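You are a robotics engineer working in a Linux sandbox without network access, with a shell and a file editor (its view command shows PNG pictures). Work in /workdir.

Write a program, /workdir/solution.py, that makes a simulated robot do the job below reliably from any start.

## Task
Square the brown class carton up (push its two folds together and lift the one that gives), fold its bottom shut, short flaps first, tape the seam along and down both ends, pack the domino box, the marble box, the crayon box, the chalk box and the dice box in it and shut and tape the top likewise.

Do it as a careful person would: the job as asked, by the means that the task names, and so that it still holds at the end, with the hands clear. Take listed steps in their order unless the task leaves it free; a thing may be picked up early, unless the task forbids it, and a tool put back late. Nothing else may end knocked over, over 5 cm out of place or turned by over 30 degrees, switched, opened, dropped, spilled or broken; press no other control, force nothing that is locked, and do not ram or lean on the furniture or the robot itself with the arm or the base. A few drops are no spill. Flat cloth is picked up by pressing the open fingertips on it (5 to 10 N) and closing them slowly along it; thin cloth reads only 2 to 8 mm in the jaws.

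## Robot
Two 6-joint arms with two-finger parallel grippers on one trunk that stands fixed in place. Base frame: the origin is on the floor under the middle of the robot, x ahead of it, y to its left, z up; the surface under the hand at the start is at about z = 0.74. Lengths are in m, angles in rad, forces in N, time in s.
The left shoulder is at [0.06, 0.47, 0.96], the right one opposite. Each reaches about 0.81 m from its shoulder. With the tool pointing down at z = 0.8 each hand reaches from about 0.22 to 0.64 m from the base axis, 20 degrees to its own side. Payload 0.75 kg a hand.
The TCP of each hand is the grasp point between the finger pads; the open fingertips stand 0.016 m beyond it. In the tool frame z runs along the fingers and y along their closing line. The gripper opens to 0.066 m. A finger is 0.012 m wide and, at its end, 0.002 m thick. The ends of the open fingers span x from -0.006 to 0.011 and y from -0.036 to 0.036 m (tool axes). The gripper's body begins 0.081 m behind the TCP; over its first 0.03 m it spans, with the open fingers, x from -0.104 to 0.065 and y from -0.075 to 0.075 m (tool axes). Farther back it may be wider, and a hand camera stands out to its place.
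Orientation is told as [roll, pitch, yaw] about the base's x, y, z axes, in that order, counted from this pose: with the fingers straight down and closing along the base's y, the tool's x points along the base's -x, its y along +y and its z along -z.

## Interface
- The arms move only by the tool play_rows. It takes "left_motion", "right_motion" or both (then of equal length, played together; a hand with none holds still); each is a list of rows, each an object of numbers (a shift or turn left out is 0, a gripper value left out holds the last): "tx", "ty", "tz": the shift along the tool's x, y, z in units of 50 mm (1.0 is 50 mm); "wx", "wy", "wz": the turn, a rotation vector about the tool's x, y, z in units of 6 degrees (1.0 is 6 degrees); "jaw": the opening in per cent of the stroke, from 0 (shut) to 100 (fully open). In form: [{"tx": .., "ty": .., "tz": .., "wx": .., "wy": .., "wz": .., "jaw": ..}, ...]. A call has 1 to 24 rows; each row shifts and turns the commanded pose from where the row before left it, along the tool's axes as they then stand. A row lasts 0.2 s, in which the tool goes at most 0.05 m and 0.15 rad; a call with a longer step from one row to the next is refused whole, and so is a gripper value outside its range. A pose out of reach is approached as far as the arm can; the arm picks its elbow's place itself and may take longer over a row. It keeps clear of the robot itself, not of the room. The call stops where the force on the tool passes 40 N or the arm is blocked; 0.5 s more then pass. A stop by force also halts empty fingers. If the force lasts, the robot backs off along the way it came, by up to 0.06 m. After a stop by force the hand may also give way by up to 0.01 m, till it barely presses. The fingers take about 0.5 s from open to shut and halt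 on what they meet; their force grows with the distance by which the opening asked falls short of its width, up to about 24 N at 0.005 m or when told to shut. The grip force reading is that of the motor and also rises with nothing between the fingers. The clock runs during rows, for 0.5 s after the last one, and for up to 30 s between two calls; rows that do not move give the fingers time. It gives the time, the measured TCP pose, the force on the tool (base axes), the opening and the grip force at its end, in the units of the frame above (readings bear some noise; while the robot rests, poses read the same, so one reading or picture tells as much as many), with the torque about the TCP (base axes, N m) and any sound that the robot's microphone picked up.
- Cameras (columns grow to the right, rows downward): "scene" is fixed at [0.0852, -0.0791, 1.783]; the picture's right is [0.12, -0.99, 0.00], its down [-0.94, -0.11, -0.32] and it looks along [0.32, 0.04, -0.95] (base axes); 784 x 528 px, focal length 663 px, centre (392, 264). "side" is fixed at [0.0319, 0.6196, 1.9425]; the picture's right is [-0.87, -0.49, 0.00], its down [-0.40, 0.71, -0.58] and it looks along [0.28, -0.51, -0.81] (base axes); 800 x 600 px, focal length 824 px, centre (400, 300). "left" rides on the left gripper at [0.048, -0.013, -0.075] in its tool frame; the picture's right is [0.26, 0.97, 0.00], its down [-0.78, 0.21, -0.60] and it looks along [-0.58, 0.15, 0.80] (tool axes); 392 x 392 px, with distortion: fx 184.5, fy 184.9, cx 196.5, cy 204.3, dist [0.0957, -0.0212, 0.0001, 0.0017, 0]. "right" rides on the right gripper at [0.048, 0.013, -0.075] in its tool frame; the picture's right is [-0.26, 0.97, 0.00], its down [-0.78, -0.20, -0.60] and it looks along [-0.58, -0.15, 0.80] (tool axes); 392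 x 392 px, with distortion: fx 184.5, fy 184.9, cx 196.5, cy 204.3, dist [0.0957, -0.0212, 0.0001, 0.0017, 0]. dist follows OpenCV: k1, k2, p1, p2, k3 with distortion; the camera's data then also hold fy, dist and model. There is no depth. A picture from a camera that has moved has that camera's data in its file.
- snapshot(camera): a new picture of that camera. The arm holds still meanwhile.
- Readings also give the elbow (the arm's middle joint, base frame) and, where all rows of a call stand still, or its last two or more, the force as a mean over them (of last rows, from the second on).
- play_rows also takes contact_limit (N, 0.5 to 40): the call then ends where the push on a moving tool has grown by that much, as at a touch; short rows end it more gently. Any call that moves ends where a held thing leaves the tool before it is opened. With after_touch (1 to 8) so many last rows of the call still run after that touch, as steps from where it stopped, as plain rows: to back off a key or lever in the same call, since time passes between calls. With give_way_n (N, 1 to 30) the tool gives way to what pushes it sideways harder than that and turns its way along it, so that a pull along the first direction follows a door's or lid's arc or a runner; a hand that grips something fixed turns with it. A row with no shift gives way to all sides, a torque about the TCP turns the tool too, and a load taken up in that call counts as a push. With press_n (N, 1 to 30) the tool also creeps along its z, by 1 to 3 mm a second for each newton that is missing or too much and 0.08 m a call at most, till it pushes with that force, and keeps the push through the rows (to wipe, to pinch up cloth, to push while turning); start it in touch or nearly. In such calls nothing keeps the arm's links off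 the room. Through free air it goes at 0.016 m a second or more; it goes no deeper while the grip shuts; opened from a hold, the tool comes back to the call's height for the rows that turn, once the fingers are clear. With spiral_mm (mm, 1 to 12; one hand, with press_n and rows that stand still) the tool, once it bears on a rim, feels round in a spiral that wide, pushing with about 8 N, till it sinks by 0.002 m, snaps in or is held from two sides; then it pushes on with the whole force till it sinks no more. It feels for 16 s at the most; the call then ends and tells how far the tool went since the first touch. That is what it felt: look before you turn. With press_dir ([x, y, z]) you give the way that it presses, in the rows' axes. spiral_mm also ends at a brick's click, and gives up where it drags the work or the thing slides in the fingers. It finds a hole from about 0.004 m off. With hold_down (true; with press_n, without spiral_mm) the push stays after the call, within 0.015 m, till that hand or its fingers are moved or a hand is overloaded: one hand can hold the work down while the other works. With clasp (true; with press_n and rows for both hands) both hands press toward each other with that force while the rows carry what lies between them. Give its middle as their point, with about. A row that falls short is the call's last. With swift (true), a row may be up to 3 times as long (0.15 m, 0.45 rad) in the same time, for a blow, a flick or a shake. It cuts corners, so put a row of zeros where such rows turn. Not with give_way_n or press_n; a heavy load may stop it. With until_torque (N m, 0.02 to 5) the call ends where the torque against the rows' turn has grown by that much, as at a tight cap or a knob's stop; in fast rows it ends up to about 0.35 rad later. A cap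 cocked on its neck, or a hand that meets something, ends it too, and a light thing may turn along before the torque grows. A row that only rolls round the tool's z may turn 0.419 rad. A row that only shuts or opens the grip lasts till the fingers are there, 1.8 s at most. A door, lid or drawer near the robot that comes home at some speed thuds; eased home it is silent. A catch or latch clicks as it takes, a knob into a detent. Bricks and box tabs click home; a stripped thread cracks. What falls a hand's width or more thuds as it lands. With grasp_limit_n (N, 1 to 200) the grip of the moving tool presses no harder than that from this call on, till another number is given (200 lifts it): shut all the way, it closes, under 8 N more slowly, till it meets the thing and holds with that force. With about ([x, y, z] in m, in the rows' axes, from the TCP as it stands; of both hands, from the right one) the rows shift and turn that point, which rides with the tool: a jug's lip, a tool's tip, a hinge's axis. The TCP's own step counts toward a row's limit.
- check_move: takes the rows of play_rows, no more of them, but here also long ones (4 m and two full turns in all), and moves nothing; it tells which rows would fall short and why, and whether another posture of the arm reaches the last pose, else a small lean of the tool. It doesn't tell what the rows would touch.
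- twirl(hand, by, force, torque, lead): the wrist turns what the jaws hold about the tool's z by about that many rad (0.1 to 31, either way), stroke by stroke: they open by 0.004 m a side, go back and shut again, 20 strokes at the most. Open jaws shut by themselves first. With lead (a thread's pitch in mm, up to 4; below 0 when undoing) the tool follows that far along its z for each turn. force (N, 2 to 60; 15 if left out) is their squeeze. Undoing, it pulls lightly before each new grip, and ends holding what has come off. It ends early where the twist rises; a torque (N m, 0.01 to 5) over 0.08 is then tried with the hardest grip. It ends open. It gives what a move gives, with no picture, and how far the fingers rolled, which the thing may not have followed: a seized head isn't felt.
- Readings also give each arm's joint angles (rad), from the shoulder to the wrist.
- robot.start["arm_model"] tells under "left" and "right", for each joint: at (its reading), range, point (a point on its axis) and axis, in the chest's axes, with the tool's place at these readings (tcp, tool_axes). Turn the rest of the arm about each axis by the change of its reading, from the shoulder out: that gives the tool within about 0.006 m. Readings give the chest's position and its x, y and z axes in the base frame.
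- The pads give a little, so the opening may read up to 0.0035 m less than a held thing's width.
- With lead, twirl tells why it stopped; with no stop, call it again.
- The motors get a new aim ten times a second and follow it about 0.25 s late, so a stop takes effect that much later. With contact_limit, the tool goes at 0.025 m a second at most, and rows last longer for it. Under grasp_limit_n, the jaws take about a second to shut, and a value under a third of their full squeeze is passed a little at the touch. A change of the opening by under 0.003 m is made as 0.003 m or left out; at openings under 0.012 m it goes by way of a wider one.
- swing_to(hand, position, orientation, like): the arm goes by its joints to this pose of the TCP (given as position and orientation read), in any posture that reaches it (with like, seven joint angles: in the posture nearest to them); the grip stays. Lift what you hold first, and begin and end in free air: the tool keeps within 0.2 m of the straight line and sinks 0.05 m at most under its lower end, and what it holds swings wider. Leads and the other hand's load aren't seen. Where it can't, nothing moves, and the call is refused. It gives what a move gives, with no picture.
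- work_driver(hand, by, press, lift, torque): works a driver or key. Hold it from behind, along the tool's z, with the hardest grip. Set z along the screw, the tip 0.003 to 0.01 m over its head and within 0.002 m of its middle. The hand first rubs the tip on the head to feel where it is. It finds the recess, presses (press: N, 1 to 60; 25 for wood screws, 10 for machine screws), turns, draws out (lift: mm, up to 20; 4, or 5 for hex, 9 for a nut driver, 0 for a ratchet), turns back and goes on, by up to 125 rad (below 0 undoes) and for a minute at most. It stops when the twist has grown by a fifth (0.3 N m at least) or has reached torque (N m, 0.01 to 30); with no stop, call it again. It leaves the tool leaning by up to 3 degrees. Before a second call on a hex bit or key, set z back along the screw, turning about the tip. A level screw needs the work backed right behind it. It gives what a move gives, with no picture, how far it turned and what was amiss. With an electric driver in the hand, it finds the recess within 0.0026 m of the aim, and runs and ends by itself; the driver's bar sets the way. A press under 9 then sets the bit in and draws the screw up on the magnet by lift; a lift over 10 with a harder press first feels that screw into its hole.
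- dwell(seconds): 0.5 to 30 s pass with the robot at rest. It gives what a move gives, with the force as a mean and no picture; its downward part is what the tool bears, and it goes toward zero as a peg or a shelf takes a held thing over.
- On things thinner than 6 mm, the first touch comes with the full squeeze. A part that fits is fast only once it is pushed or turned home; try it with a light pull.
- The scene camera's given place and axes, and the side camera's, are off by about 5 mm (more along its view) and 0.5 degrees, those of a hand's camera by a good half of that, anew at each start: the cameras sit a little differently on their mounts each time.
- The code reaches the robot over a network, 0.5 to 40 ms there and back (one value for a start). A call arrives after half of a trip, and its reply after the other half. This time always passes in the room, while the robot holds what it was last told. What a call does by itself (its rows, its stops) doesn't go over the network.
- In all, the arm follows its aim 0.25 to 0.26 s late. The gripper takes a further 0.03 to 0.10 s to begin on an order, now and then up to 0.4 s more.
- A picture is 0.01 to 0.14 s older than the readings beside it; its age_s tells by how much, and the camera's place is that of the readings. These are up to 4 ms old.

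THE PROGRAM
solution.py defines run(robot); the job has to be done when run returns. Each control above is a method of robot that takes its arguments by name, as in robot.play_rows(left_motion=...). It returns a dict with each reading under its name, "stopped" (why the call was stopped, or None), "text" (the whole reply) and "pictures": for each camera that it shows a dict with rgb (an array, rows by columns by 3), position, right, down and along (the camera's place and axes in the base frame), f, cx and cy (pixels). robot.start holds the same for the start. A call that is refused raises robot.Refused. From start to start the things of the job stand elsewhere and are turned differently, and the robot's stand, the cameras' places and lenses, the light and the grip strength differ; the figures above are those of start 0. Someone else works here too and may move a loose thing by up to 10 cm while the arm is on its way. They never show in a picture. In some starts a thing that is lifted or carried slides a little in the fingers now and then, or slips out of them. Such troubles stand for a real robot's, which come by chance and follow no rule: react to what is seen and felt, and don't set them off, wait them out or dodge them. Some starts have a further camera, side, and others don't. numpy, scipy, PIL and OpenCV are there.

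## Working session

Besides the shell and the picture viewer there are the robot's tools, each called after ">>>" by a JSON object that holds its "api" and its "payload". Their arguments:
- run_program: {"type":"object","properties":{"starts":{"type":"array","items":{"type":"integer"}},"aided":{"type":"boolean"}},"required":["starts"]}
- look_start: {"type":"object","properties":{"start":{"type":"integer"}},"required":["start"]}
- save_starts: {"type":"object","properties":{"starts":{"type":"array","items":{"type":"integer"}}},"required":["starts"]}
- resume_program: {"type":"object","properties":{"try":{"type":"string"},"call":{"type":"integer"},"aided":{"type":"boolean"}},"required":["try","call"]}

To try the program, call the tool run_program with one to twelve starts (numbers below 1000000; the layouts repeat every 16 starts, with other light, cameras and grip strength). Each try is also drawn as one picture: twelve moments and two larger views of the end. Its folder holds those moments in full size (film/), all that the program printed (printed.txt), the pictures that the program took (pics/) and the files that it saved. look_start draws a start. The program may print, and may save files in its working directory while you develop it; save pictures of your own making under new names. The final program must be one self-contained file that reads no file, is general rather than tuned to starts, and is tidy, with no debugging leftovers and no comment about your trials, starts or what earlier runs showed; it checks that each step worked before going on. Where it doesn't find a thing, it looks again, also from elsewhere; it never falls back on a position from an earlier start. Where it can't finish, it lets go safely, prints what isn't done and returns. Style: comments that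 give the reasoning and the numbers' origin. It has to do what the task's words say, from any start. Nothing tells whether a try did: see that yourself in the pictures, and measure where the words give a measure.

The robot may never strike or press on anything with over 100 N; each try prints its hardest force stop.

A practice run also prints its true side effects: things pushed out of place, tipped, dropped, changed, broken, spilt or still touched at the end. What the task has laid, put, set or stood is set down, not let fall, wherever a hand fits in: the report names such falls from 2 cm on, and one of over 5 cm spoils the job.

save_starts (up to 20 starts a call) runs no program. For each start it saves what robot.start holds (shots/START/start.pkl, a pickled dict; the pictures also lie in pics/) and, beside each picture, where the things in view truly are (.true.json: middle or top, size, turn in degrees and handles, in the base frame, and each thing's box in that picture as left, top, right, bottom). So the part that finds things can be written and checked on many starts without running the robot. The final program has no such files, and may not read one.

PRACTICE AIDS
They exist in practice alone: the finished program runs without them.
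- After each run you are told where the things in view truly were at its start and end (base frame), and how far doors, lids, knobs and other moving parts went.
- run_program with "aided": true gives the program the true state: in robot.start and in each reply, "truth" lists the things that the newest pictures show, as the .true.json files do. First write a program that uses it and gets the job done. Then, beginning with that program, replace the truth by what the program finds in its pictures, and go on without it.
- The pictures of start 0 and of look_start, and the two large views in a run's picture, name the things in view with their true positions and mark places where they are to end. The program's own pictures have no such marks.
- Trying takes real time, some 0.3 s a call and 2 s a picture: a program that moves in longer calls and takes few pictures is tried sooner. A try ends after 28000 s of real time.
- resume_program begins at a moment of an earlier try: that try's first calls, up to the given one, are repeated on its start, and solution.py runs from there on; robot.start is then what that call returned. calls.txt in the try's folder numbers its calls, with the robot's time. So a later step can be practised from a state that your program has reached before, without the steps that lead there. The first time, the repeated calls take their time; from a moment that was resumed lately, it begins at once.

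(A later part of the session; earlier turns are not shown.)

View /workdir/v/m.png

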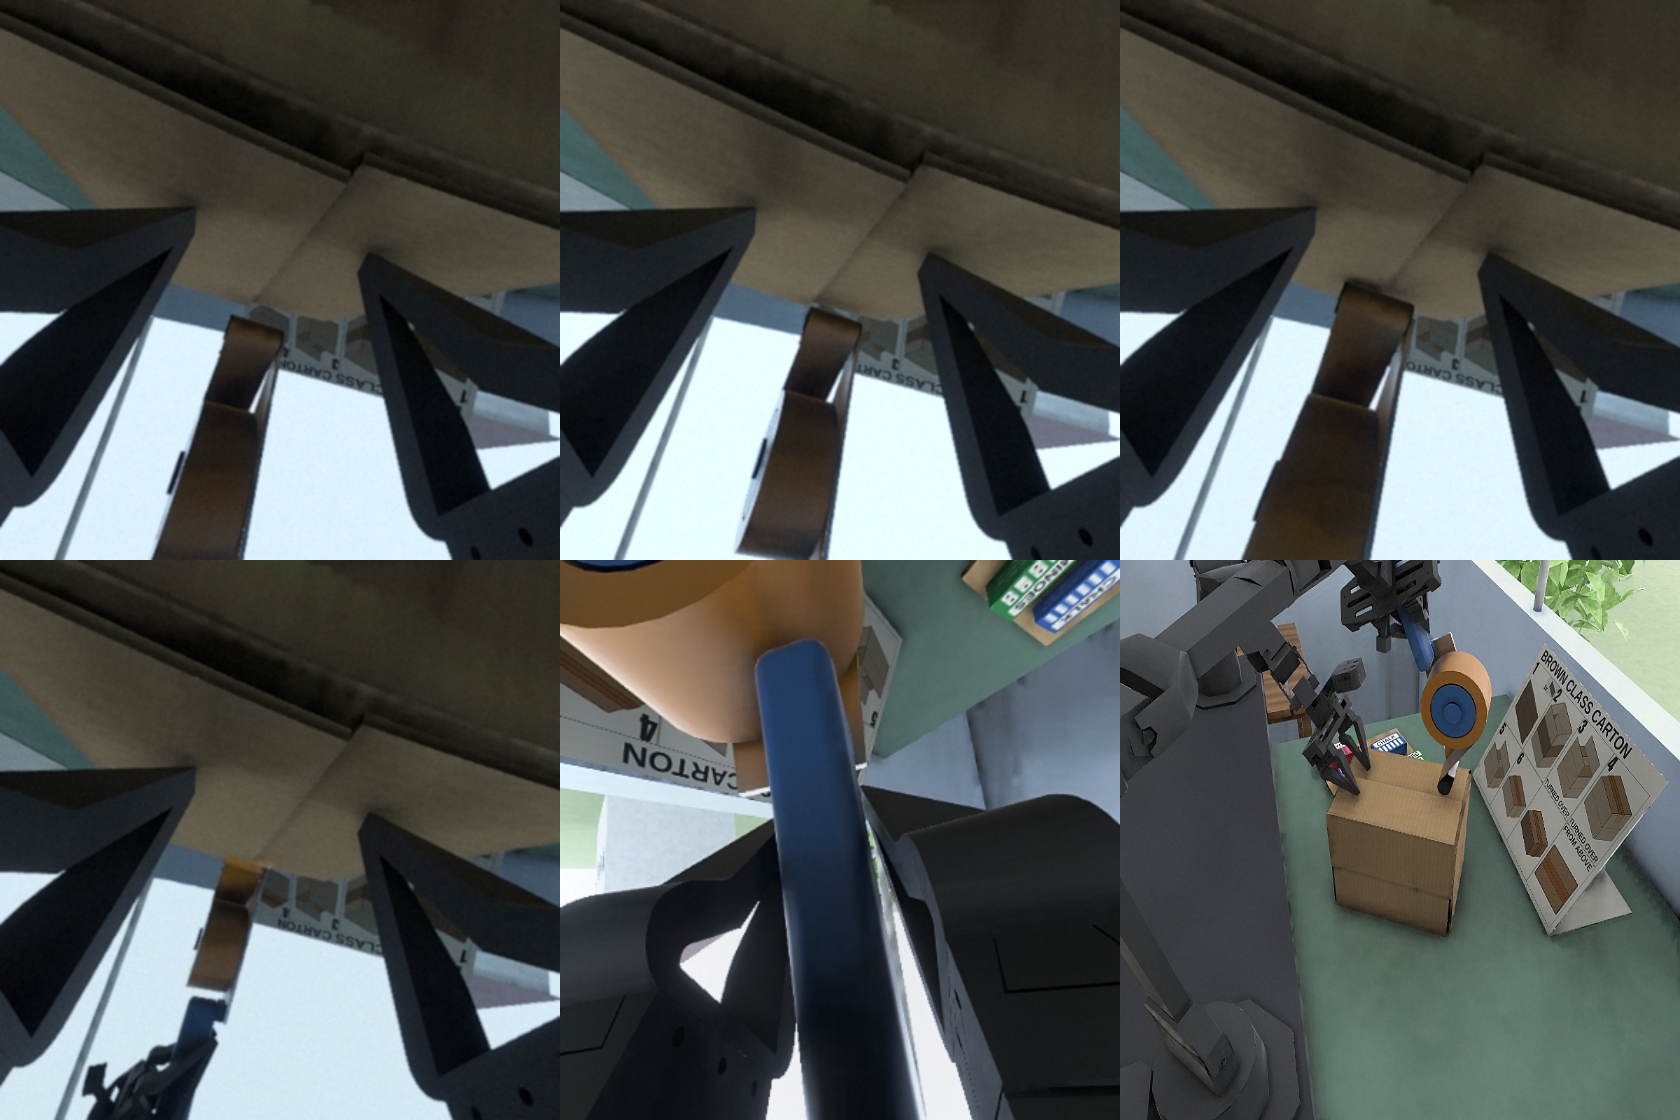

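```bash
cd /workdir; wc -l src/*.py dev/*.py; cat src/00_head.py src/10_arms.py
```

```text
     9 src/00_head.py
   325 src/10_arms.py
   146 src/20_things.py
   100 src/30_poses.py
   132 src/35_tape.py
   446 src/40_job.py
   115 dev/bot.py
    12 dev/build.py
    15 dev/cam.py
   323 dev/core.py
    31 dev/dry.py
    41 dev/dry2.py
     9 dev/ed.py
    45 dev/gun.py
     9 dev/gunlooks.py
    50 dev/kin.py
     6 dev/lk.py
    17 dev/mont.py
    14 dev/park_test.py
    15 dev/pk.py
    23 dev/st.py
    26 dev/t1.py
    18 dev/t2.py
    24 dev/t3.py
    14 dev/t4.py
    20 dev/t5.py
   179 dev/tail.py
     4 dev/vs.py
  2168 total
"""Square up a carton, shut and tape its bottom, pack five boxes in it, and shut and tape its top."""
import itertools
from dataclasses import dataclass, field, replace

import cv2
import numpy as np
from scipy.optimize import least_squares
from scipy.spatial.transform import Rotation

# ---------------------------------------------------------------- geometry
# Lengths are in m and angles in degrees, except for joints (rad). A pose is (TCP, tool axes as columns).
X, Y, Z = np.eye(3)
HANDS = ('left', 'right')
TABLE = 0.74
TIP = 0.016          # the fingertips stand this far beyond the TCP
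STROKE = 0.066       # the widest opening


class Snag(Exception):
    """A step cannot be planned or did not go as planned."""


def sin(deg):
    return np.sin(np.radians(deg))


def cos(deg):
    return np.cos(np.radians(deg))


def unit(v):
    return np.asarray(v, float) / np.linalg.norm(v)


def way(deg):
    """The level direction at this bearing from the base's x."""
    return np.array([cos(deg), sin(deg), 0.0])


def bearing(v):
    return np.degrees(np.arctan2(v[1], v[0]))


def level(v):
    return np.array([v[0], v[1], 0.0])


def near_angle(deg, ref, period=360):
    return ref + (deg - ref + period / 2) % period - period / 2


def turn(axis, deg):
    k = np.cross(np.eye(3), unit(axis))
    return np.eye(3) + sin(deg) * k + (1 - cos(deg)) * k @ k


def lean(toward, deg):
    """The tool's z when the hand's body leans this way from upright."""
    return -Z * cos(deg) - unit(toward) * sin(deg)


def frame(z, x):
    """Tool axes with this z, and x (the hand camera's side) as near to the given way as can be."""
    z = unit(z)
    x = unit(x - z * (z @ x))
    return np.column_stack([x, np.cross(z, x), z])


def tip_at(point, axes, side=0.0):
    """The pose that puts a fingertip, `side` from the middle along the tool's y, at this point."""
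    return point - axes[:, 2] * TIP - axes[:, 1] * side, axes


def shifted(pose, by):
    return pose[0] + by, pose[1]


def backed(pose, by):
    return shifted(pose, -by * pose[1][:, 2])


def between(a, b, part):
    twist = Rotation.from_matrix(a[1].T @ b[1]).as_rotvec()
    return a[0] + (b[0] - a[0]) * part, a[1] @ Rotation.from_rotvec(twist * part).as_matrix()


def rows_needed(a, b, step):
    """A row turns by 4 rad for each metre of its step, and stays under the robot's limit of 0.15 rad."""
    angle = np.arccos(np.clip((np.trace(a[1].T @ b[1]) - 1) / 2, -1, 1))
    return int(max(1, np.ceil(np.linalg.norm(b[0] - a[0]) / step), np.ceil(angle / np.clip(4 * step, 0.05, 0.14))))


# ---------------------------------------------------------------- the arm's kinematics
# Link lengths and joint ranges as robot.start["arm_model"] gives them; the third of the seven joints is fixed.
SHOULDER = {'left': np.array([0.06, 0.47, 0.96]), 'right': np.array([0.06, -0.47, 0.96])}
MIRROR = {'left': -1.0, 'right': 1.0}
ELBOW = np.array([0.06, 0.0, 0.3])
UPPER_ARM, FOREARM, WRIST_TO_TCP = np.linalg.norm(ELBOW), 0.3, 0.2
ELBOW_SET = np.arctan2(ELBOW[0], ELBOW[2])
JOINT_LOW = np.array([-3.054, -1.815, 0.035, -3.054, -1.8326, -3.054])
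JOINT_HIGH = np.array([3.054, 1.2217, 3.1067, 3.054, 2.199, 3.054])
TOOL_IN_WRIST = np.array([[0, 0, 1.0], [0, 1, 0], [-1, 0, 0]])
TOOL_DOWN = np.diag([-1.0, 1, -1])


def spin(axis, rad):
    c, s, i, j = np.cos(rad), np.sin(rad), (axis + 1) % 3, (axis + 2) % 3
    m = np.eye(3)
    m[i, i], m[i, j], m[j, i], m[j, j] = c, -s, s, c
    return m


def forward(hand, q):
    s = MIRROR[hand]
    upper = spin(2, s * q[0]) @ spin(1, q[1])
    fore = upper @ spin(1, q[2] - np.pi / 2)
    axes = fore @ spin(0, s * q[3]) @ spin(1, q[4]) @ spin(0, s * q[5]) @ TOOL_IN_WRIST
    return SHOULDER[hand] + upper @ ELBOW + fore[:, 0] * FOREARM + axes[:, 2] * WRIST_TO_TCP, axes


def inverse(hand, pose, near=None):
    """The joints for a pose, whatever their ranges, or None. Without `near` the wrist is not flipped over."""
    s, d = MIRROR[hand], pose[0] - pose[1][:, 2] * WRIST_TO_TCP - SHOULDER[hand]
    far = np.linalg.norm(d)
    if not 0.05 < far < UPPER_ARM + FOREARM - 0.001:
        return None
    yaw = np.arctan2(d[1], d[0])
    pitch = np.arctan2(np.hypot(d[0], d[1]), d[2]) - ELBOW_SET - np.arccos(
        (UPPER_ARM ** 2 + far ** 2 - FOREARM ** 2) / (2 * UPPER_ARM * far))
    bend = np.pi + ELBOW_SET - np.arccos((UPPER_ARM ** 2 + FOREARM ** 2 - far ** 2) / (2 * UPPER_ARM * FOREARM))
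    m = (spin(2, yaw) @ spin(1, pitch + bend - np.pi / 2)).T @ pose[1] @ TOOL_IN_WRIST.T
    both = [np.array([s * yaw, pitch, bend, s * np.arctan2(k * m[1, 0], -k * m[2, 0]),
                      k * np.arccos(np.clip(m[0, 0], -1, 1)), s * np.arctan2(k * m[0, 1], k * m[0, 2])]) for k in (1, -1)]
    if near is None:
        return both[0]
    return min((near_angle(q, near, 2 * np.pi) for q in both), key=lambda q: np.abs(q - near).sum())


def reach(hand, poses):
    """The room (m) that is left to the arm along these poses: to full stretch, to being folded up against its
    own shoulder and to the joints' ends (0.1 rad counts as 0.02 m). Below zero, it cannot do them."""
    room, q = 1.0, None
    for pose in poses:
        far = np.linalg.norm(pose[0] - pose[1][:, 2] * WRIST_TO_TCP - SHOULDER[hand])
        room = min(room, 0.602 - far, far - 0.145)
        q = inverse(hand, pose, q)
        if q is not None:
            room = min(room, 0.2 * min((q - JOINT_LOW).min(), (JOINT_HIGH - q).min(), abs(q[4]) - 0.25))
    return room


def hand_points(pose, opening):
    """Points on the hull of the gripper: fingers, rail, both cameras and wrist housing (sizes from its data sheet)."""
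    w, rail = opening / 2, 0.075
    finger = [(x * back / 0.08, w + 0.002 + 0.45 * back, TIP - back) for back in (0, 0.015, 0.03, 0.045, 0.06, 0.08) for x in (-0.018, 0.018)]
    half = finger + [(0.025, rail, -0.083), (-0.025, rail, -0.083), (0.025, rail, -0.11), (-0.025, rail, -0.11),
                     (0.062, 0.02, -0.072), (0.062, 0.02, -0.11), (-0.06, 0.022, -0.085), (-0.104, 0.022, -0.088),
                     (-0.104, 0.022, -0.125), (0.03, 0.03, -0.16), (-0.03, 0.03, -0.16), (0.03, 0.03, -0.22), (-0.03, 0.03, -0.22)]
    return pose[0] + np.vstack([half, np.multiply(half, (1, -1, 1))]) @ pose[1].T


class Arms:
    """Moves the two arms. The joints are soft, so each hand has an aim (where the tool is to be) and a bias
    (how far beyond the aim the motors are sent), which grows with what the readings show to be missing."""

    def __init__(self, robot):
        self.robot, self.reply, self.sounds = robot, robot.start, []
        self.sent, self.aim, self.bias = {}, {}, {}
        self.jaw = {hand: 100 for hand in HANDS}
        for hand in HANDS:
            self.sent[hand] = self.pose(hand)
            self.yield_up(hand)

    def pose(self, hand):
        axes = Rotation.from_euler('xyz', self.reply[hand + '_orientation']).as_matrix() @ TOOL_DOWN
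        return np.array(self.reply[hand + '_position']), axes

    def joints(self, hand):
        return np.array(self.reply[hand + '_joint angles'])[[0, 1, 3, 4, 5, 6]]

    def force(self, hand):
        return np.array(self.reply[hand + '_contact_force'])

    def width(self, hand):
        return self.reply[hand + '_grip_width']

    def missing(self, hand):
        return self.aim[hand][0] - self.pose(hand)[0]

    def call(self, name, **arguments):
        reply = getattr(self.robot, name)(**arguments)
        if 'left_position' in reply:
            self.reply = reply
        for line in reply['text'].splitlines():
            if line.startswith('heard:'):
                self.sounds += [word.strip() for word in line[len('heard:'):].split(',')]
        return reply

    def wait(self, seconds):
        self.call('dwell', seconds=seconds)

    def yield_up(self, hand):
        """Aim at where the tool is: the next move takes the load off it."""
        self.aim[hand], self.bias[hand] = self.pose(hand), (np.zeros(3), np.eye(3))

    def command(self, hand, pose):
        """The pose with the bias on it, or with as much of the bias as the arm can reach."""
        shift, twist = self.bias[hand]
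        full = pose[0] + shift, twist @ pose[1]
        for part in (1, 0.75, 0.5, 0.25, 0):
            wanted = between(pose, full, part)
            if inverse(hand, wanted) is not None:
                return wanted
        raise Snag(f'the {hand} arm does not reach {pose[0].round(2)}')

    def follow(self, paths, jaws=None, step=0.03, **options):
        """Take each hand through its poses (the same number for both), in straight lines of `step` a row."""
        rows, last = {hand: [] for hand in paths}, dict(self.sent)
        for poses in zip(*paths.values()):
            goals = {hand: self.command(hand, pose) for hand, pose in zip(paths, poses)}
            count = max(rows_needed(last[hand], goal, step) for hand, goal in goals.items())
            for hand, goal in goals.items():
                rows[hand] += [between(last[hand], goal, (i + 1) / count) for i in range(count)]
                last[hand] = goal
        for first in range(0, len(next(iter(rows.values()))), 24):
            self.play({hand: rows[hand][first:first + 24] for hand in paths}, jaws or {}, options)
        for hand in paths:
            self.aim[hand] = paths[hand][-1]

    def play(self, rows, jaws, options):
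        motions, ends = {}, {}
        for hand, poses in rows.items():
            motion = motions[hand + '_motion'] = []
            for (p0, r0), (p1, r1) in zip([self.sent[hand]] + poses, poses):
                twist = Rotation.from_matrix(r0.T @ r1).as_rotvec(degrees=True) / 6
                motion.append(dict(zip(('tx', 'ty', 'tz', 'wx', 'wy', 'wz'), map(float, [*r0.T @ (p1 - p0) / 0.05, *twist]))))
            if hand in jaws:
                motion[0]['jaw'] = self.jaw[hand] = float(jaws[hand])
            ends[hand] = poses[-1]
        reply = self.call('play_rows', **motions, **options)
        self.sent.update(ends)
        short = [hand for hand in rows if hand + ' hand out of reach' in reply['text']]
        if reply['stopped'] or short:
            # The robot then counts on from where the tool is; after a stop by force it does so for both hands.
            for hand in HANDS if 'force' in (reply['stopped'] or '') else short or rows:
                self.sent[hand] = self.pose(hand)
                self.yield_up(hand)
            raise Snag(reply['stopped'] or f'the {short[0]} arm fell short of its pose')

    def go(self, hand, pose, jaw=None, **options):
        self.follow({hand: [pose]}, None if jaw is None else {hand: jaw}, **options)

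    def shift(self, hand, by, **options):
        self.go(hand, shifted(self.aim[hand], by), **options)

    def grip(self, jaws):
        self.follow({hand: [self.aim[hand]] for hand in jaws}, jaws)

    def let_go(self, jaws):
        """Take the load off first, or the hands would spring away as the fingers open."""
        for hand in jaws:
            self.yield_up(hand)
        self.follow({hand: [self.aim[hand]] for hand in jaws}, step=0.01)
        self.grip(jaws)

    def correct(self, hand, free=None, gain=0.8, limit=0.045):
        """Add what is missing to the bias, but not along `free`, the way in which the hand bears on something."""
        shift, twist = self.bias[hand]
        error = self.missing(hand)
        if free is not None:
            error = error - free * (free @ error)
        shift = shift + gain * error
        off = Rotation.from_matrix(self.aim[hand][1] @ self.pose(hand)[1].T).as_rotvec()
        twist = (Rotation.from_rotvec(gain * off) * Rotation.from_matrix(twist)).as_rotvec()
        self.bias[hand] = (shift * min(1, limit / (np.linalg.norm(shift) + 1e-9)),
                           Rotation.from_rotvec(twist * min(1, 0.12 / (np.linalg.norm(twist) + 1e-9))).as_matrix())
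        return np.linalg.norm(error)

    def settle(self, *hands, tolerance=0.003, rounds=4, free=None, limit=0.045):
        """Creep onto the aim. Returns how far the worse hand still is from it."""
        for done in range(rounds + 1):
            before = dict(self.bias)
            error = max([self.correct(hand, free, limit=limit) for hand in hands])
            if error < tolerance or done == rounds:
                self.bias = before
                return error
            self.follow({hand: [self.aim[hand]] for hand in hands}, step=0.01)

    def track(self, poses_at, values, pieces=1, step=0.012, free=None, limit=0.045):
        """Follow {hand: pose} = poses_at(value) through the values under load, correcting after each piece."""
        for piece in np.array_split(np.asarray(values, float), pieces):
            poses = [poses_at(value) for value in piece]
            self.follow({hand: [p[hand] for p in poses] for hand in poses[0]}, step=step)
            for hand in poses[0]:
                self.correct(hand, free, limit=limit)

    def press(self, hand, newtons, limit=0.055):
        """Send the hand on downward until it reads this force; a stretched arm gives about 2 mm a newton."""
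        for _ in range(7):
            lack = newtons - self.force(hand)[2]
            shift, twist = self.bias[hand]
            if lack < 1 or shift[2] <= -limit:
                return
            self.bias[hand] = shift - Z * min(0.0018 * lack, 0.012), twist
            self.go(hand, self.aim[hand], step=0.006)

    def touch_down(self, *hands):
        """Sink onto what is just below. Friction in the joints is steady on the way, so a rise in force is the touch."""
        self.follow({hand: [shifted(self.aim[hand], -0.006 * Z)] for hand in hands}, step=0.006)
        free = {hand: self.force(hand)[2] for hand in hands}
        for _ in range(12):
            sinking = [hand for hand in hands if self.force(hand)[2] - free[hand] < 3]
            if not sinking:
                return
            self.follow({hand: [shifted(self.aim[hand], -0.003 * Z)] for hand in sinking})
        raise Snag('nothing was felt under the hand')

    def travel(self, goals, jaws=None, step=0.045):
        """Through free air, joint by joint (which keeps to the joints' ranges), never below the straight line."""
        paths = {}
        for hand, goal in goals.items():
            self.bias[hand] = np.zeros(3), np.eye(3)
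            start, end = inverse(hand, self.sent[hand], self.joints(hand)), inverse(hand, goal)
            if end is None:
                raise Snag(f'the {hand} arm does not reach {goal[0].round(2)}')
            paths[hand] = (self.joints(hand) if start is None else start), end
        count = int(np.ceil(max(np.abs(b - a).max() for a, b in paths.values()) / 0.11)) + 1
        for hand, (start, end) in paths.items():
            paths[hand] = []
            for part in np.arange(1, count + 1) / count:
                pose = forward(hand, start + (end - start) * part)
                raised = shifted(pose, Z * max(0, between(self.sent[hand], goals[hand], part)[0][2] - pose[0][2]))
                paths[hand].append(raised if reach(hand, [raised]) > 0 else pose)
        self.follow(paths, jaws, step)
```

```bash
cd /workdir; cat src/20_things.py src/30_poses.py src/35_tape.py
```

```text
# ---------------------------------------------------------------- the things of the job
# The carton, between the middles of its walls; its flaps are a little shorter than half its width.
LENGTH, WIDTH, WALL, FLAP = 0.243, 0.174, 0.101, 0.083
RIM_ON_FLAPS = TABLE + FLAP + WALL + 0.003     # height of the upper hinges while it stands on its lower flaps
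RIM_ON_BOTTOM = TABLE + WALL + 0.005           # and while it stands on its shut bottom
ENDS, SIDES = ('left', 'right'), ('near', 'far')
BOXES = {'domino': (0.115, 0.05, 0.036), 'marble': (0.075, 0.054, 0.038), 'crayon': (0.095, 0.055, 0.028),
         'chalk': (0.088, 0.052, 0.026), 'dice': (0.07, 0.044, 0.032)}
BOARD = (0.24, 0.26, 0.009)


@dataclass
class Block:
    """Something that stands on the table; `top` is the middle of its top face."""
    top: np.ndarray
    yaw: float
    length: float
    width: float

    def distance(self, points):
        local = (points - self.top) @ turn(Z, self.yaw)
        out = np.column_stack([np.abs(local[:, :2]) - (self.length / 2, self.width / 2), local[:, 2]])
        return (np.linalg.norm(np.maximum(out, 0), axis=1) + np.minimum(out.max(axis=1), 0)).min()


# The work stays between the deck that the arms stand on and the distance at which they no longer reach the table.
BOUNDS = {'deck': Block(np.array([0.0, 0.0, 0.835]), 0, 0.4, 2), 'beyond': Block(np.array([0.84, 0.0, 1.1]), 0, 0.4, 2)}


def outline(corners, count=10):
    """Points along the edges of a polygon."""
    corners = np.asarray(corners)
    return np.concatenate(np.linspace(corners, np.roll(corners, 1, axis=0), count, endpoint=False))


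@dataclass
class Blank:
    """The carton as it lies: flat, or opened to a tube by `corner`. `middle` is the middle of the long wall on
    the table, u runs along that wall to the right fold, and `ahead` from the bottom flaps to the top flaps."""
    middle: np.ndarray
    yaw: float
    corner: float = 0.0

    @property
    def u(self):
        return way(self.yaw)

    @property
    def ahead(self):
        return way(self.yaw + 90)

    def at(self, u, ahead=0.0, z=0.0):
        return self.middle + u * self.u + ahead * self.ahead + Z * (TABLE + z)

    def footprint(self):
        left, right, deep = -LENGTH / 2, LENGTH / 2 + WIDTH, WALL / 2 + FLAP
        return outline([self.at(left, -deep), self.at(right, -deep), self.at(right, deep), self.at(left, deep)], 16)


@dataclass
class Carton:
    """The carton as it stands. u runs from its left end to its right end, n from its near side to its far side.
    `flaps` holds how far each upper flap leans in from upright."""
    middle: np.ndarray
    yaw: float
    rim: float
    corner: float = 90.0
    flaps: dict = field(default_factory=lambda: dict.fromkeys(ENDS + SIDES, 0.0))

    @property
    def u(self):
        return way(self.yaw)

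    @property
    def n(self):
        return way(self.yaw + 90)

    def at(self, u, n=0.0, z=0.0):
        return self.middle + u * self.u + n * self.n + Z * (self.rim + z)

    def hinge(self, wall):
        """The middle of a flap's hinge, the way out of the carton there and the hinge's direction."""
        across, sign = way(self.yaw + self.corner), 1 if wall in ('right', 'far') else -1
        if wall in ENDS:      # the short flaps hang a card's thickness lower, to go under the long ones
            return self.at(sign * LENGTH / 2, z=-0.004), sign * np.cross(across, Z), across
        return self.at(0) + sign * WIDTH / 2 * across, sign * self.n, self.u

    def on_flap(self, wall, angle, radius, along=0.0, off=0.0):
        """A point of a flap bent in by `angle`, lifted off its outer face by `off`."""
        hinge, out, axis = self.hinge(wall)
        return hinge + along * axis + radius * (Z * cos(angle) - out * sin(angle)) + off * (out * cos(angle) + Z * sin(angle))

    def corners(self):
        across = WIDTH / 2 * way(self.yaw + self.corner)
        return np.array([self.at(u * LENGTH / 2) + n * across for u, n in ((-1, -1), (1, -1), (1, 1), (-1, 1))])

    def footprint(self):
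        return outline(self.corners() + Z * (TABLE - self.rim))

    def toward(self, goal, part):
        def mix(a, b):
            return a + part * (b - a)
        return Carton(mix(self.middle, goal.middle), mix(self.yaw, goal.yaw), mix(self.rim, goal.rim),
                      mix(self.corner, goal.corner), {wall: mix(self.flaps[wall], goal.flaps[wall]) for wall in goal.flaps})

    def nearby(self, reach=0.06, swing=20):
        """This carton at places around its own, the nearest first."""
        shifts, turns = np.arange(-reach, reach + 0.001, 0.01), np.arange(-swing, swing + 1, 5)
        grid = sorted(itertools.product(shifts, shifts, turns), key=lambda g: np.hypot(g[0], g[1]) + abs(g[2]) / 500)
        return (replace(self, middle=self.middle + (x, y, 0), yaw=self.yaw + yaw) for x, y, yaw in grid)


# The tape gun in its own axes (along the handle to the head, to the reel's side, across), from its roller's middle.
GUN_HANDLE, GUN_REEL = np.array([-0.235, 0.034, 0.0]), np.array([-0.117, 0.06, 0.0])
GUN_THICK, REEL_RADIUS, ROLLER_RADIUS = 0.058, 0.053, 0.013
# The hand takes the handle close behind the reel, leaning back so that its body clears the reel.
GUN_GRIP, GUN_GRIP_AXES = GUN_HANDLE + (0.038, 0.0, -0.01), frame(lean(-X, 46), X)


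@dataclass
class Gun:
    """The tape gun as it lies on its side."""
    handle: np.ndarray
    yaw: float

    def pose(self):
        return self.handle - turn(Z, self.yaw) @ GUN_HANDLE, turn(Z, self.yaw)

    def blocks(self):
        roller, axes = self.pose()
        top = Z * GUN_THICK / 2
        return {'gun': Block(roller + axes @ (-0.145, 0.02, 0) + top, self.yaw, 0.31, 0.05),
                'reel': Block(roller + axes @ GUN_REEL + top, self.yaw, 1.8 * REEL_RADIUS, 2 * REEL_RADIUS)}


def holding(gun_pose):
    """The pose of the hand that holds the gun in this pose."""
    return gun_pose[0] + gun_pose[1] @ GUN_GRIP, gun_pose[1] @ GUN_GRIP_AXES


def held(hand_pose):
    """The pose of the gun that the hand holds in this pose."""
    axes = hand_pose[1] @ GUN_GRIP_AXES.T
    return hand_pose[0] - axes @ GUN_GRIP, axes


# ---------------------------------------------------------------- where the hands go
PARKED = {'left': (np.array([0.22, 0.55, 1.12]), TOOL_DOWN), 'right': (np.array([0.22, -0.62, 1.12]), TOOL_DOWN)}
ROOM = 0.025         # room that is enough, in reach and around things: more than the arms' and cameras' errors
FINGER = STROKE / 2


def roomiest(options, room, what, enough=ROOM, least=0.0):
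    """The first option that leaves enough room, or else the one that leaves most."""
    best, most = None, least
    for option in options:
        found = room(option, most)
        if found >= enough:
            return option
        if found > most:
            best, most = option, found
    if best is None:
        raise Snag(f'there is no room to {what}')
    return best


def least_of(rooms, floor):
    """The least of some rooms, which are worked out only while the result can still beat `floor`."""
    least = np.inf
    for room in rooms:
        least = min(least, room)
        if least <= floor:
            break
    return least


def stop_pose(blank, ahead, corner=0):
    """Shut fingers on the table at the left fold. As the wall there rises they climb it and lean back, so that
    the hand clears both the wall and the goods behind it."""
    climb = np.clip((corner - 30) / 35, 0, 1)
    z = 0.055 * climb
    point = blank.at(-LENGTH / 2 - 0.012 + z * cos(corner) / sin(max(corner, 30)), ahead, z)
    return tip_at(point, frame(lean(-blank.u, 20 + 28 * climb), -blank.ahead))


def lifter_pose(blank, corner, radius=WIDTH):
    """Open fingers side by side at the right fold, which rises on an arc as the carton opens to `corner`."""
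    point = blank.at(LENGTH / 2 + radius * cos(corner) + 0.018, z=radius * sin(corner))
    return tip_at(point, frame(lean(blank.u, 15), blank.u))


def pinch_pose(carton, side, along, tilt, angle):
    """Fingers astride a long flap that stands at `angle`, the hand tilted in its plane toward the right end."""
    point = carton.on_flap(side, angle, FLAP - 0.02, along)
    up = unit(point - carton.on_flap(side, angle, 0, along))
    return point, frame(-up * cos(tilt) - carton.u * sin(tilt), -carton.u)


def haul_poses(carton):
    """Each hand holds a long flap at the corner that is nearest to its own shoulder."""
    return {'left': pinch_pose(carton, 'far', -0.09, -40, carton.flaps['far']),
            'right': pinch_pose(carton, 'near', 0.085, 5, carton.flaps['near'])}


def end_pusher_pose(carton, end, angle):
    """The fingertips of the hand of that end behind its short flap."""
    body = lean(-carton.u, 40) if end == 'left' else lean(carton.u, 5)
    return tip_at(carton.on_flap(end, angle, 0.062, off=0.007), frame(body, -carton.u))


def span_pose(carton, z):
    """Open fingers that hold both short flaps down, leaning out of the way of the far flap and the left hand."""
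    axes = frame(-Z - 0.4 * carton.u + 0.27 * carton.n, -carton.n)
    return tip_at(carton.at(-0.052, -0.005, z), axes, FINGER * np.sign(axes[:, 1] @ -carton.u))


def folder_pose(carton, angle):
    """The left hand's hold on the far flap, tilted so far that the hand passes the left end as it folds the flap."""
    return pinch_pose(carton, 'far', -0.095, -62, angle)


def side_pusher_pose(carton, angle):
    """One open finger behind the near flap; the other passes over it and comes down on the far flap."""
    axes = turn(carton.u, 25 * np.clip(1 - angle / 85, 0, 1)) @ frame(lean(carton.u, 10), -carton.u)
    # While the flap is upright the push is level and tends to shove the carton, so it acts near the free edge.
    radius = np.interp(angle, (0, 35, 85), (0.066, 0.074, WIDTH / 2 - FINGER + 0.002))
    return tip_at(carton.on_flap('near', angle, radius, 0.015, 0.004), axes, FINGER * np.sign(axes[:, 1] @ -carton.n))


def straddle_pose(carton):
    """One finger on each long flap, with the seam between them, at the left end and leaning away from the gun."""
    return tip_at(carton.at(-0.075, z=0.001), frame(lean(-carton.u, 45), -carton.u))


def anchor_pose(carton, angle=90, radius=0.025, along=-0.025):
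    """Shut fingers on the far flap, leaning away from the seam so that the other hand or the gun passes."""
    out = unit(carton.n - 0.7 * carton.u)
    return tip_at(carton.on_flap('far', angle, radius, along, 0.001), frame(lean(out, 48), carton.n))


def gun_pose(carton, place, tilt):
    """The gun upright with its roller at place = (u, n, z), the handle raised by `tilt` from the left end."""
    along = carton.u * cos(tilt) - Z * sin(tilt)
    return carton.at(*place), np.column_stack([along, np.cross(-carton.n, along), -carton.n])


# ---------------------------------------------------------------- taping
@dataclass(frozen=True)
class Face:
    """A face of the carton that takes tape, in the carton's (u, n, z). The tilt is one at which the roller alone
    touches it; the squeeze is how far the soft arm has to be sent into it to press the tape on with some 5 N."""
    origin: np.ndarray
    along: np.ndarray
    out: np.ndarray
    tilt: float
    squeeze: float

    def place(self, along, side, off):
        return self.origin + along * self.along + side * Y + (ROLLER_RADIUS + off) * self.out


FACES = {'right': Face(LENGTH / 2 * X, Z, X, 110, 0.034), 'top': Face(np.zeros(3), X, Z, 62, 0.022),
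         'left': Face(-LENGTH / 2 * X, Z, -X, 22, 0.018)}
RIP_EVERY = 0.02       # the reel is heard each time that this much tape has been laid on the seam
SEARCH = (0, 0.01, -0.01, 0.02, -0.02, 0.03, -0.03)


class Taper:
    """Rolls tape onto the seam. The roller is 0.2 m from the fingers and so up to 0.02 m from where it is read,
    while the tape takes only within 0.01 m of the seam. So it goes by ear: the reel rips only while tape is laid."""

    def __init__(self, arms, carton):
        self.arms, self.carton = arms, carton
        self.place, self.tilt = np.array([0.07, 0, 0.1]), FACES['top'].tilt       # where the roller is sent
        self.side = 0.0          # how far beside the seam the roller reads when it is on it
        self.level = 0.0         # and how high it reads when it is on the top
        self.sag = np.zeros(3)
        arms.travel({'right': holding(gun_pose(carton, self.place, self.tilt))})
        self.move([(np.array([0.07, 0, 0.075]), self.tilt)])
        self.sag = Z * (self.place - self.read())[2]

    def read(self):
        return (held(self.arms.pose('right'))[0] - self.carton.at(0)) @ turn(Z, self.carton.yaw)

    def move(self, stations, step=0.012):
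        """Send the roller on straight lines through these (place, tilt)."""
        poses = []
        for place, tilt in stations:
            for part in np.linspace(0, 1, 2 + int(abs(tilt - self.tilt) / 8))[1:]:
                # Beyond the right end the arm is at full stretch; with the gun less steep the hand stays nearer.
                choice = [holding(gun_pose(self.carton, self.place + part * (place - self.place), self.tilt + part * (tilt - self.tilt) - less))
                          for less in range(0, 25, 2)]
                poses.append(next((pose for pose in choice if reach('right', [pose]) > 0.005), choice[0]))
            self.place, self.tilt = place, tilt
        self.arms.follow({'right': poses}, step=step)

    def rips(self):
        count, self.arms.sounds = self.arms.sounds.count('rip'), []
        return count

    def press_on(self, face, along, side, hover, via=()):
        goal = face.place(along, side, hover) + self.level * Z
        self.move([(place + self.sag, tilt) for place, tilt in [*via, (goal, face.tilt)]], step=0.02)
        self.rips()
        for done in range(14):
            error = goal - self.read()
            error -= face.out * (error @ face.out)
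            lack = face.squeeze - (self.read() + self.sag - self.place) @ face.out
            if lack < 0.003:
                return
            # It first gets over its place, for once it bears on the card it no longer slides sideways.
            inward = min(lack, 0.014) if done > 2 or np.linalg.norm(error) < 0.004 else 0
            self.move([(self.place + 0.7 * error - inward * face.out, face.tilt)])
        raise Snag('the roller does not meet the carton')

    def lift(self, face, by=0.012):
        self.move([(self.place + (face.squeeze + by) * face.out, face.tilt)])

    def roll(self, face, end, side):
        """Roll toward `end`. Yields where the roller is after each step, and whether it has run off an edge."""
        forth, track = np.sign(end - self.read() @ face.along) * face.along, [self.read()] * 2
        while (end * face.along - track[-1]) @ forth > 0:
            if (self.place - self.sag - track[-1]) @ forth > 0.05:
                raise Snag('the roller is caught')
            self.move([(self.place + 0.008 * forth + 0.5 * (side - track[-1][1]) * Y, face.tilt)])
            track.append(self.read())
            yield (track[-1] + track[-2]) @ face.along / 2, (track[-3] - track[-1]) @ face.out > 0.007

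    def top(self, start, end, hover=0.015, via=()):
        """Tape the top from `start` to `end` or to its edge. Where the reel falls silent the roller has left the seam:
        it goes back to the last rip and tries beside its track. Returns the place of the last rip."""
        face, last, misses = FACES['top'], start, 0
        for _ in range(16):
            side = self.side + SEARCH[misses]
            self.press_on(face, last, side, hover, via)
            self.level, hover, via = self.read()[2] - ROLLER_RADIUS, 0.015, ()
            heard, whole = self.rips() > 0, True
            for at, off_edge in self.roll(face, end, side):
                gap, ripped = abs(at - last), self.rips() > 0
                note('   top', at, self.read(), side, ripped, off_edge, self.arms.force('right'))
                if ripped and gap < 1.6 * RIP_EVERY:
                    heard, last = True, at
                elif off_edge:
                    break
                # From the last rip to the edge and over it there is more way than between two rips.
                elif ripped or gap > (1.5 if abs(at) < 0.095 else 2.3) * RIP_EVERY:
                    whole = False
                    break
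            self.lift(face, 0.02)
            if heard:
                self.side, misses = side, 0
                if whole:
                    return last
            misses += 1
            if misses == len(SEARCH):
                break
        raise Snag('the tape does not take on the seam')

    def end(self, name, via):
        """Tape the upper 5 cm of an end wall, which is three rips. The gun rocks in the fingers as it bears on the
        wall and the roller sinks by up to 3 cm unseen, so it starts low and rolls up until it runs off the edge."""
        face = FACES[name]
        for offset in SEARCH[:3]:
            self.press_on(face, -0.045, self.side + offset, 0.02, via)
            count = self.rips()
            note('   on', name, self.read(), count, self.arms.force('right'), true_roller(self))
            for at, off_edge in self.roll(face, 0.035 + self.level, self.side + offset):
                count += self.rips()
                note('   end', at, self.read(), self.side + offset, count, off_edge, self.arms.force('right'))
                if count >= 4 or off_edge:
                    break
            self.lift(face)
            if count >= 3:
                return
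            via = [(face.place(0.01, self.side, 0.03), face.tilt)]
        raise Snag(f'the tape does not take on the {name} end')
```

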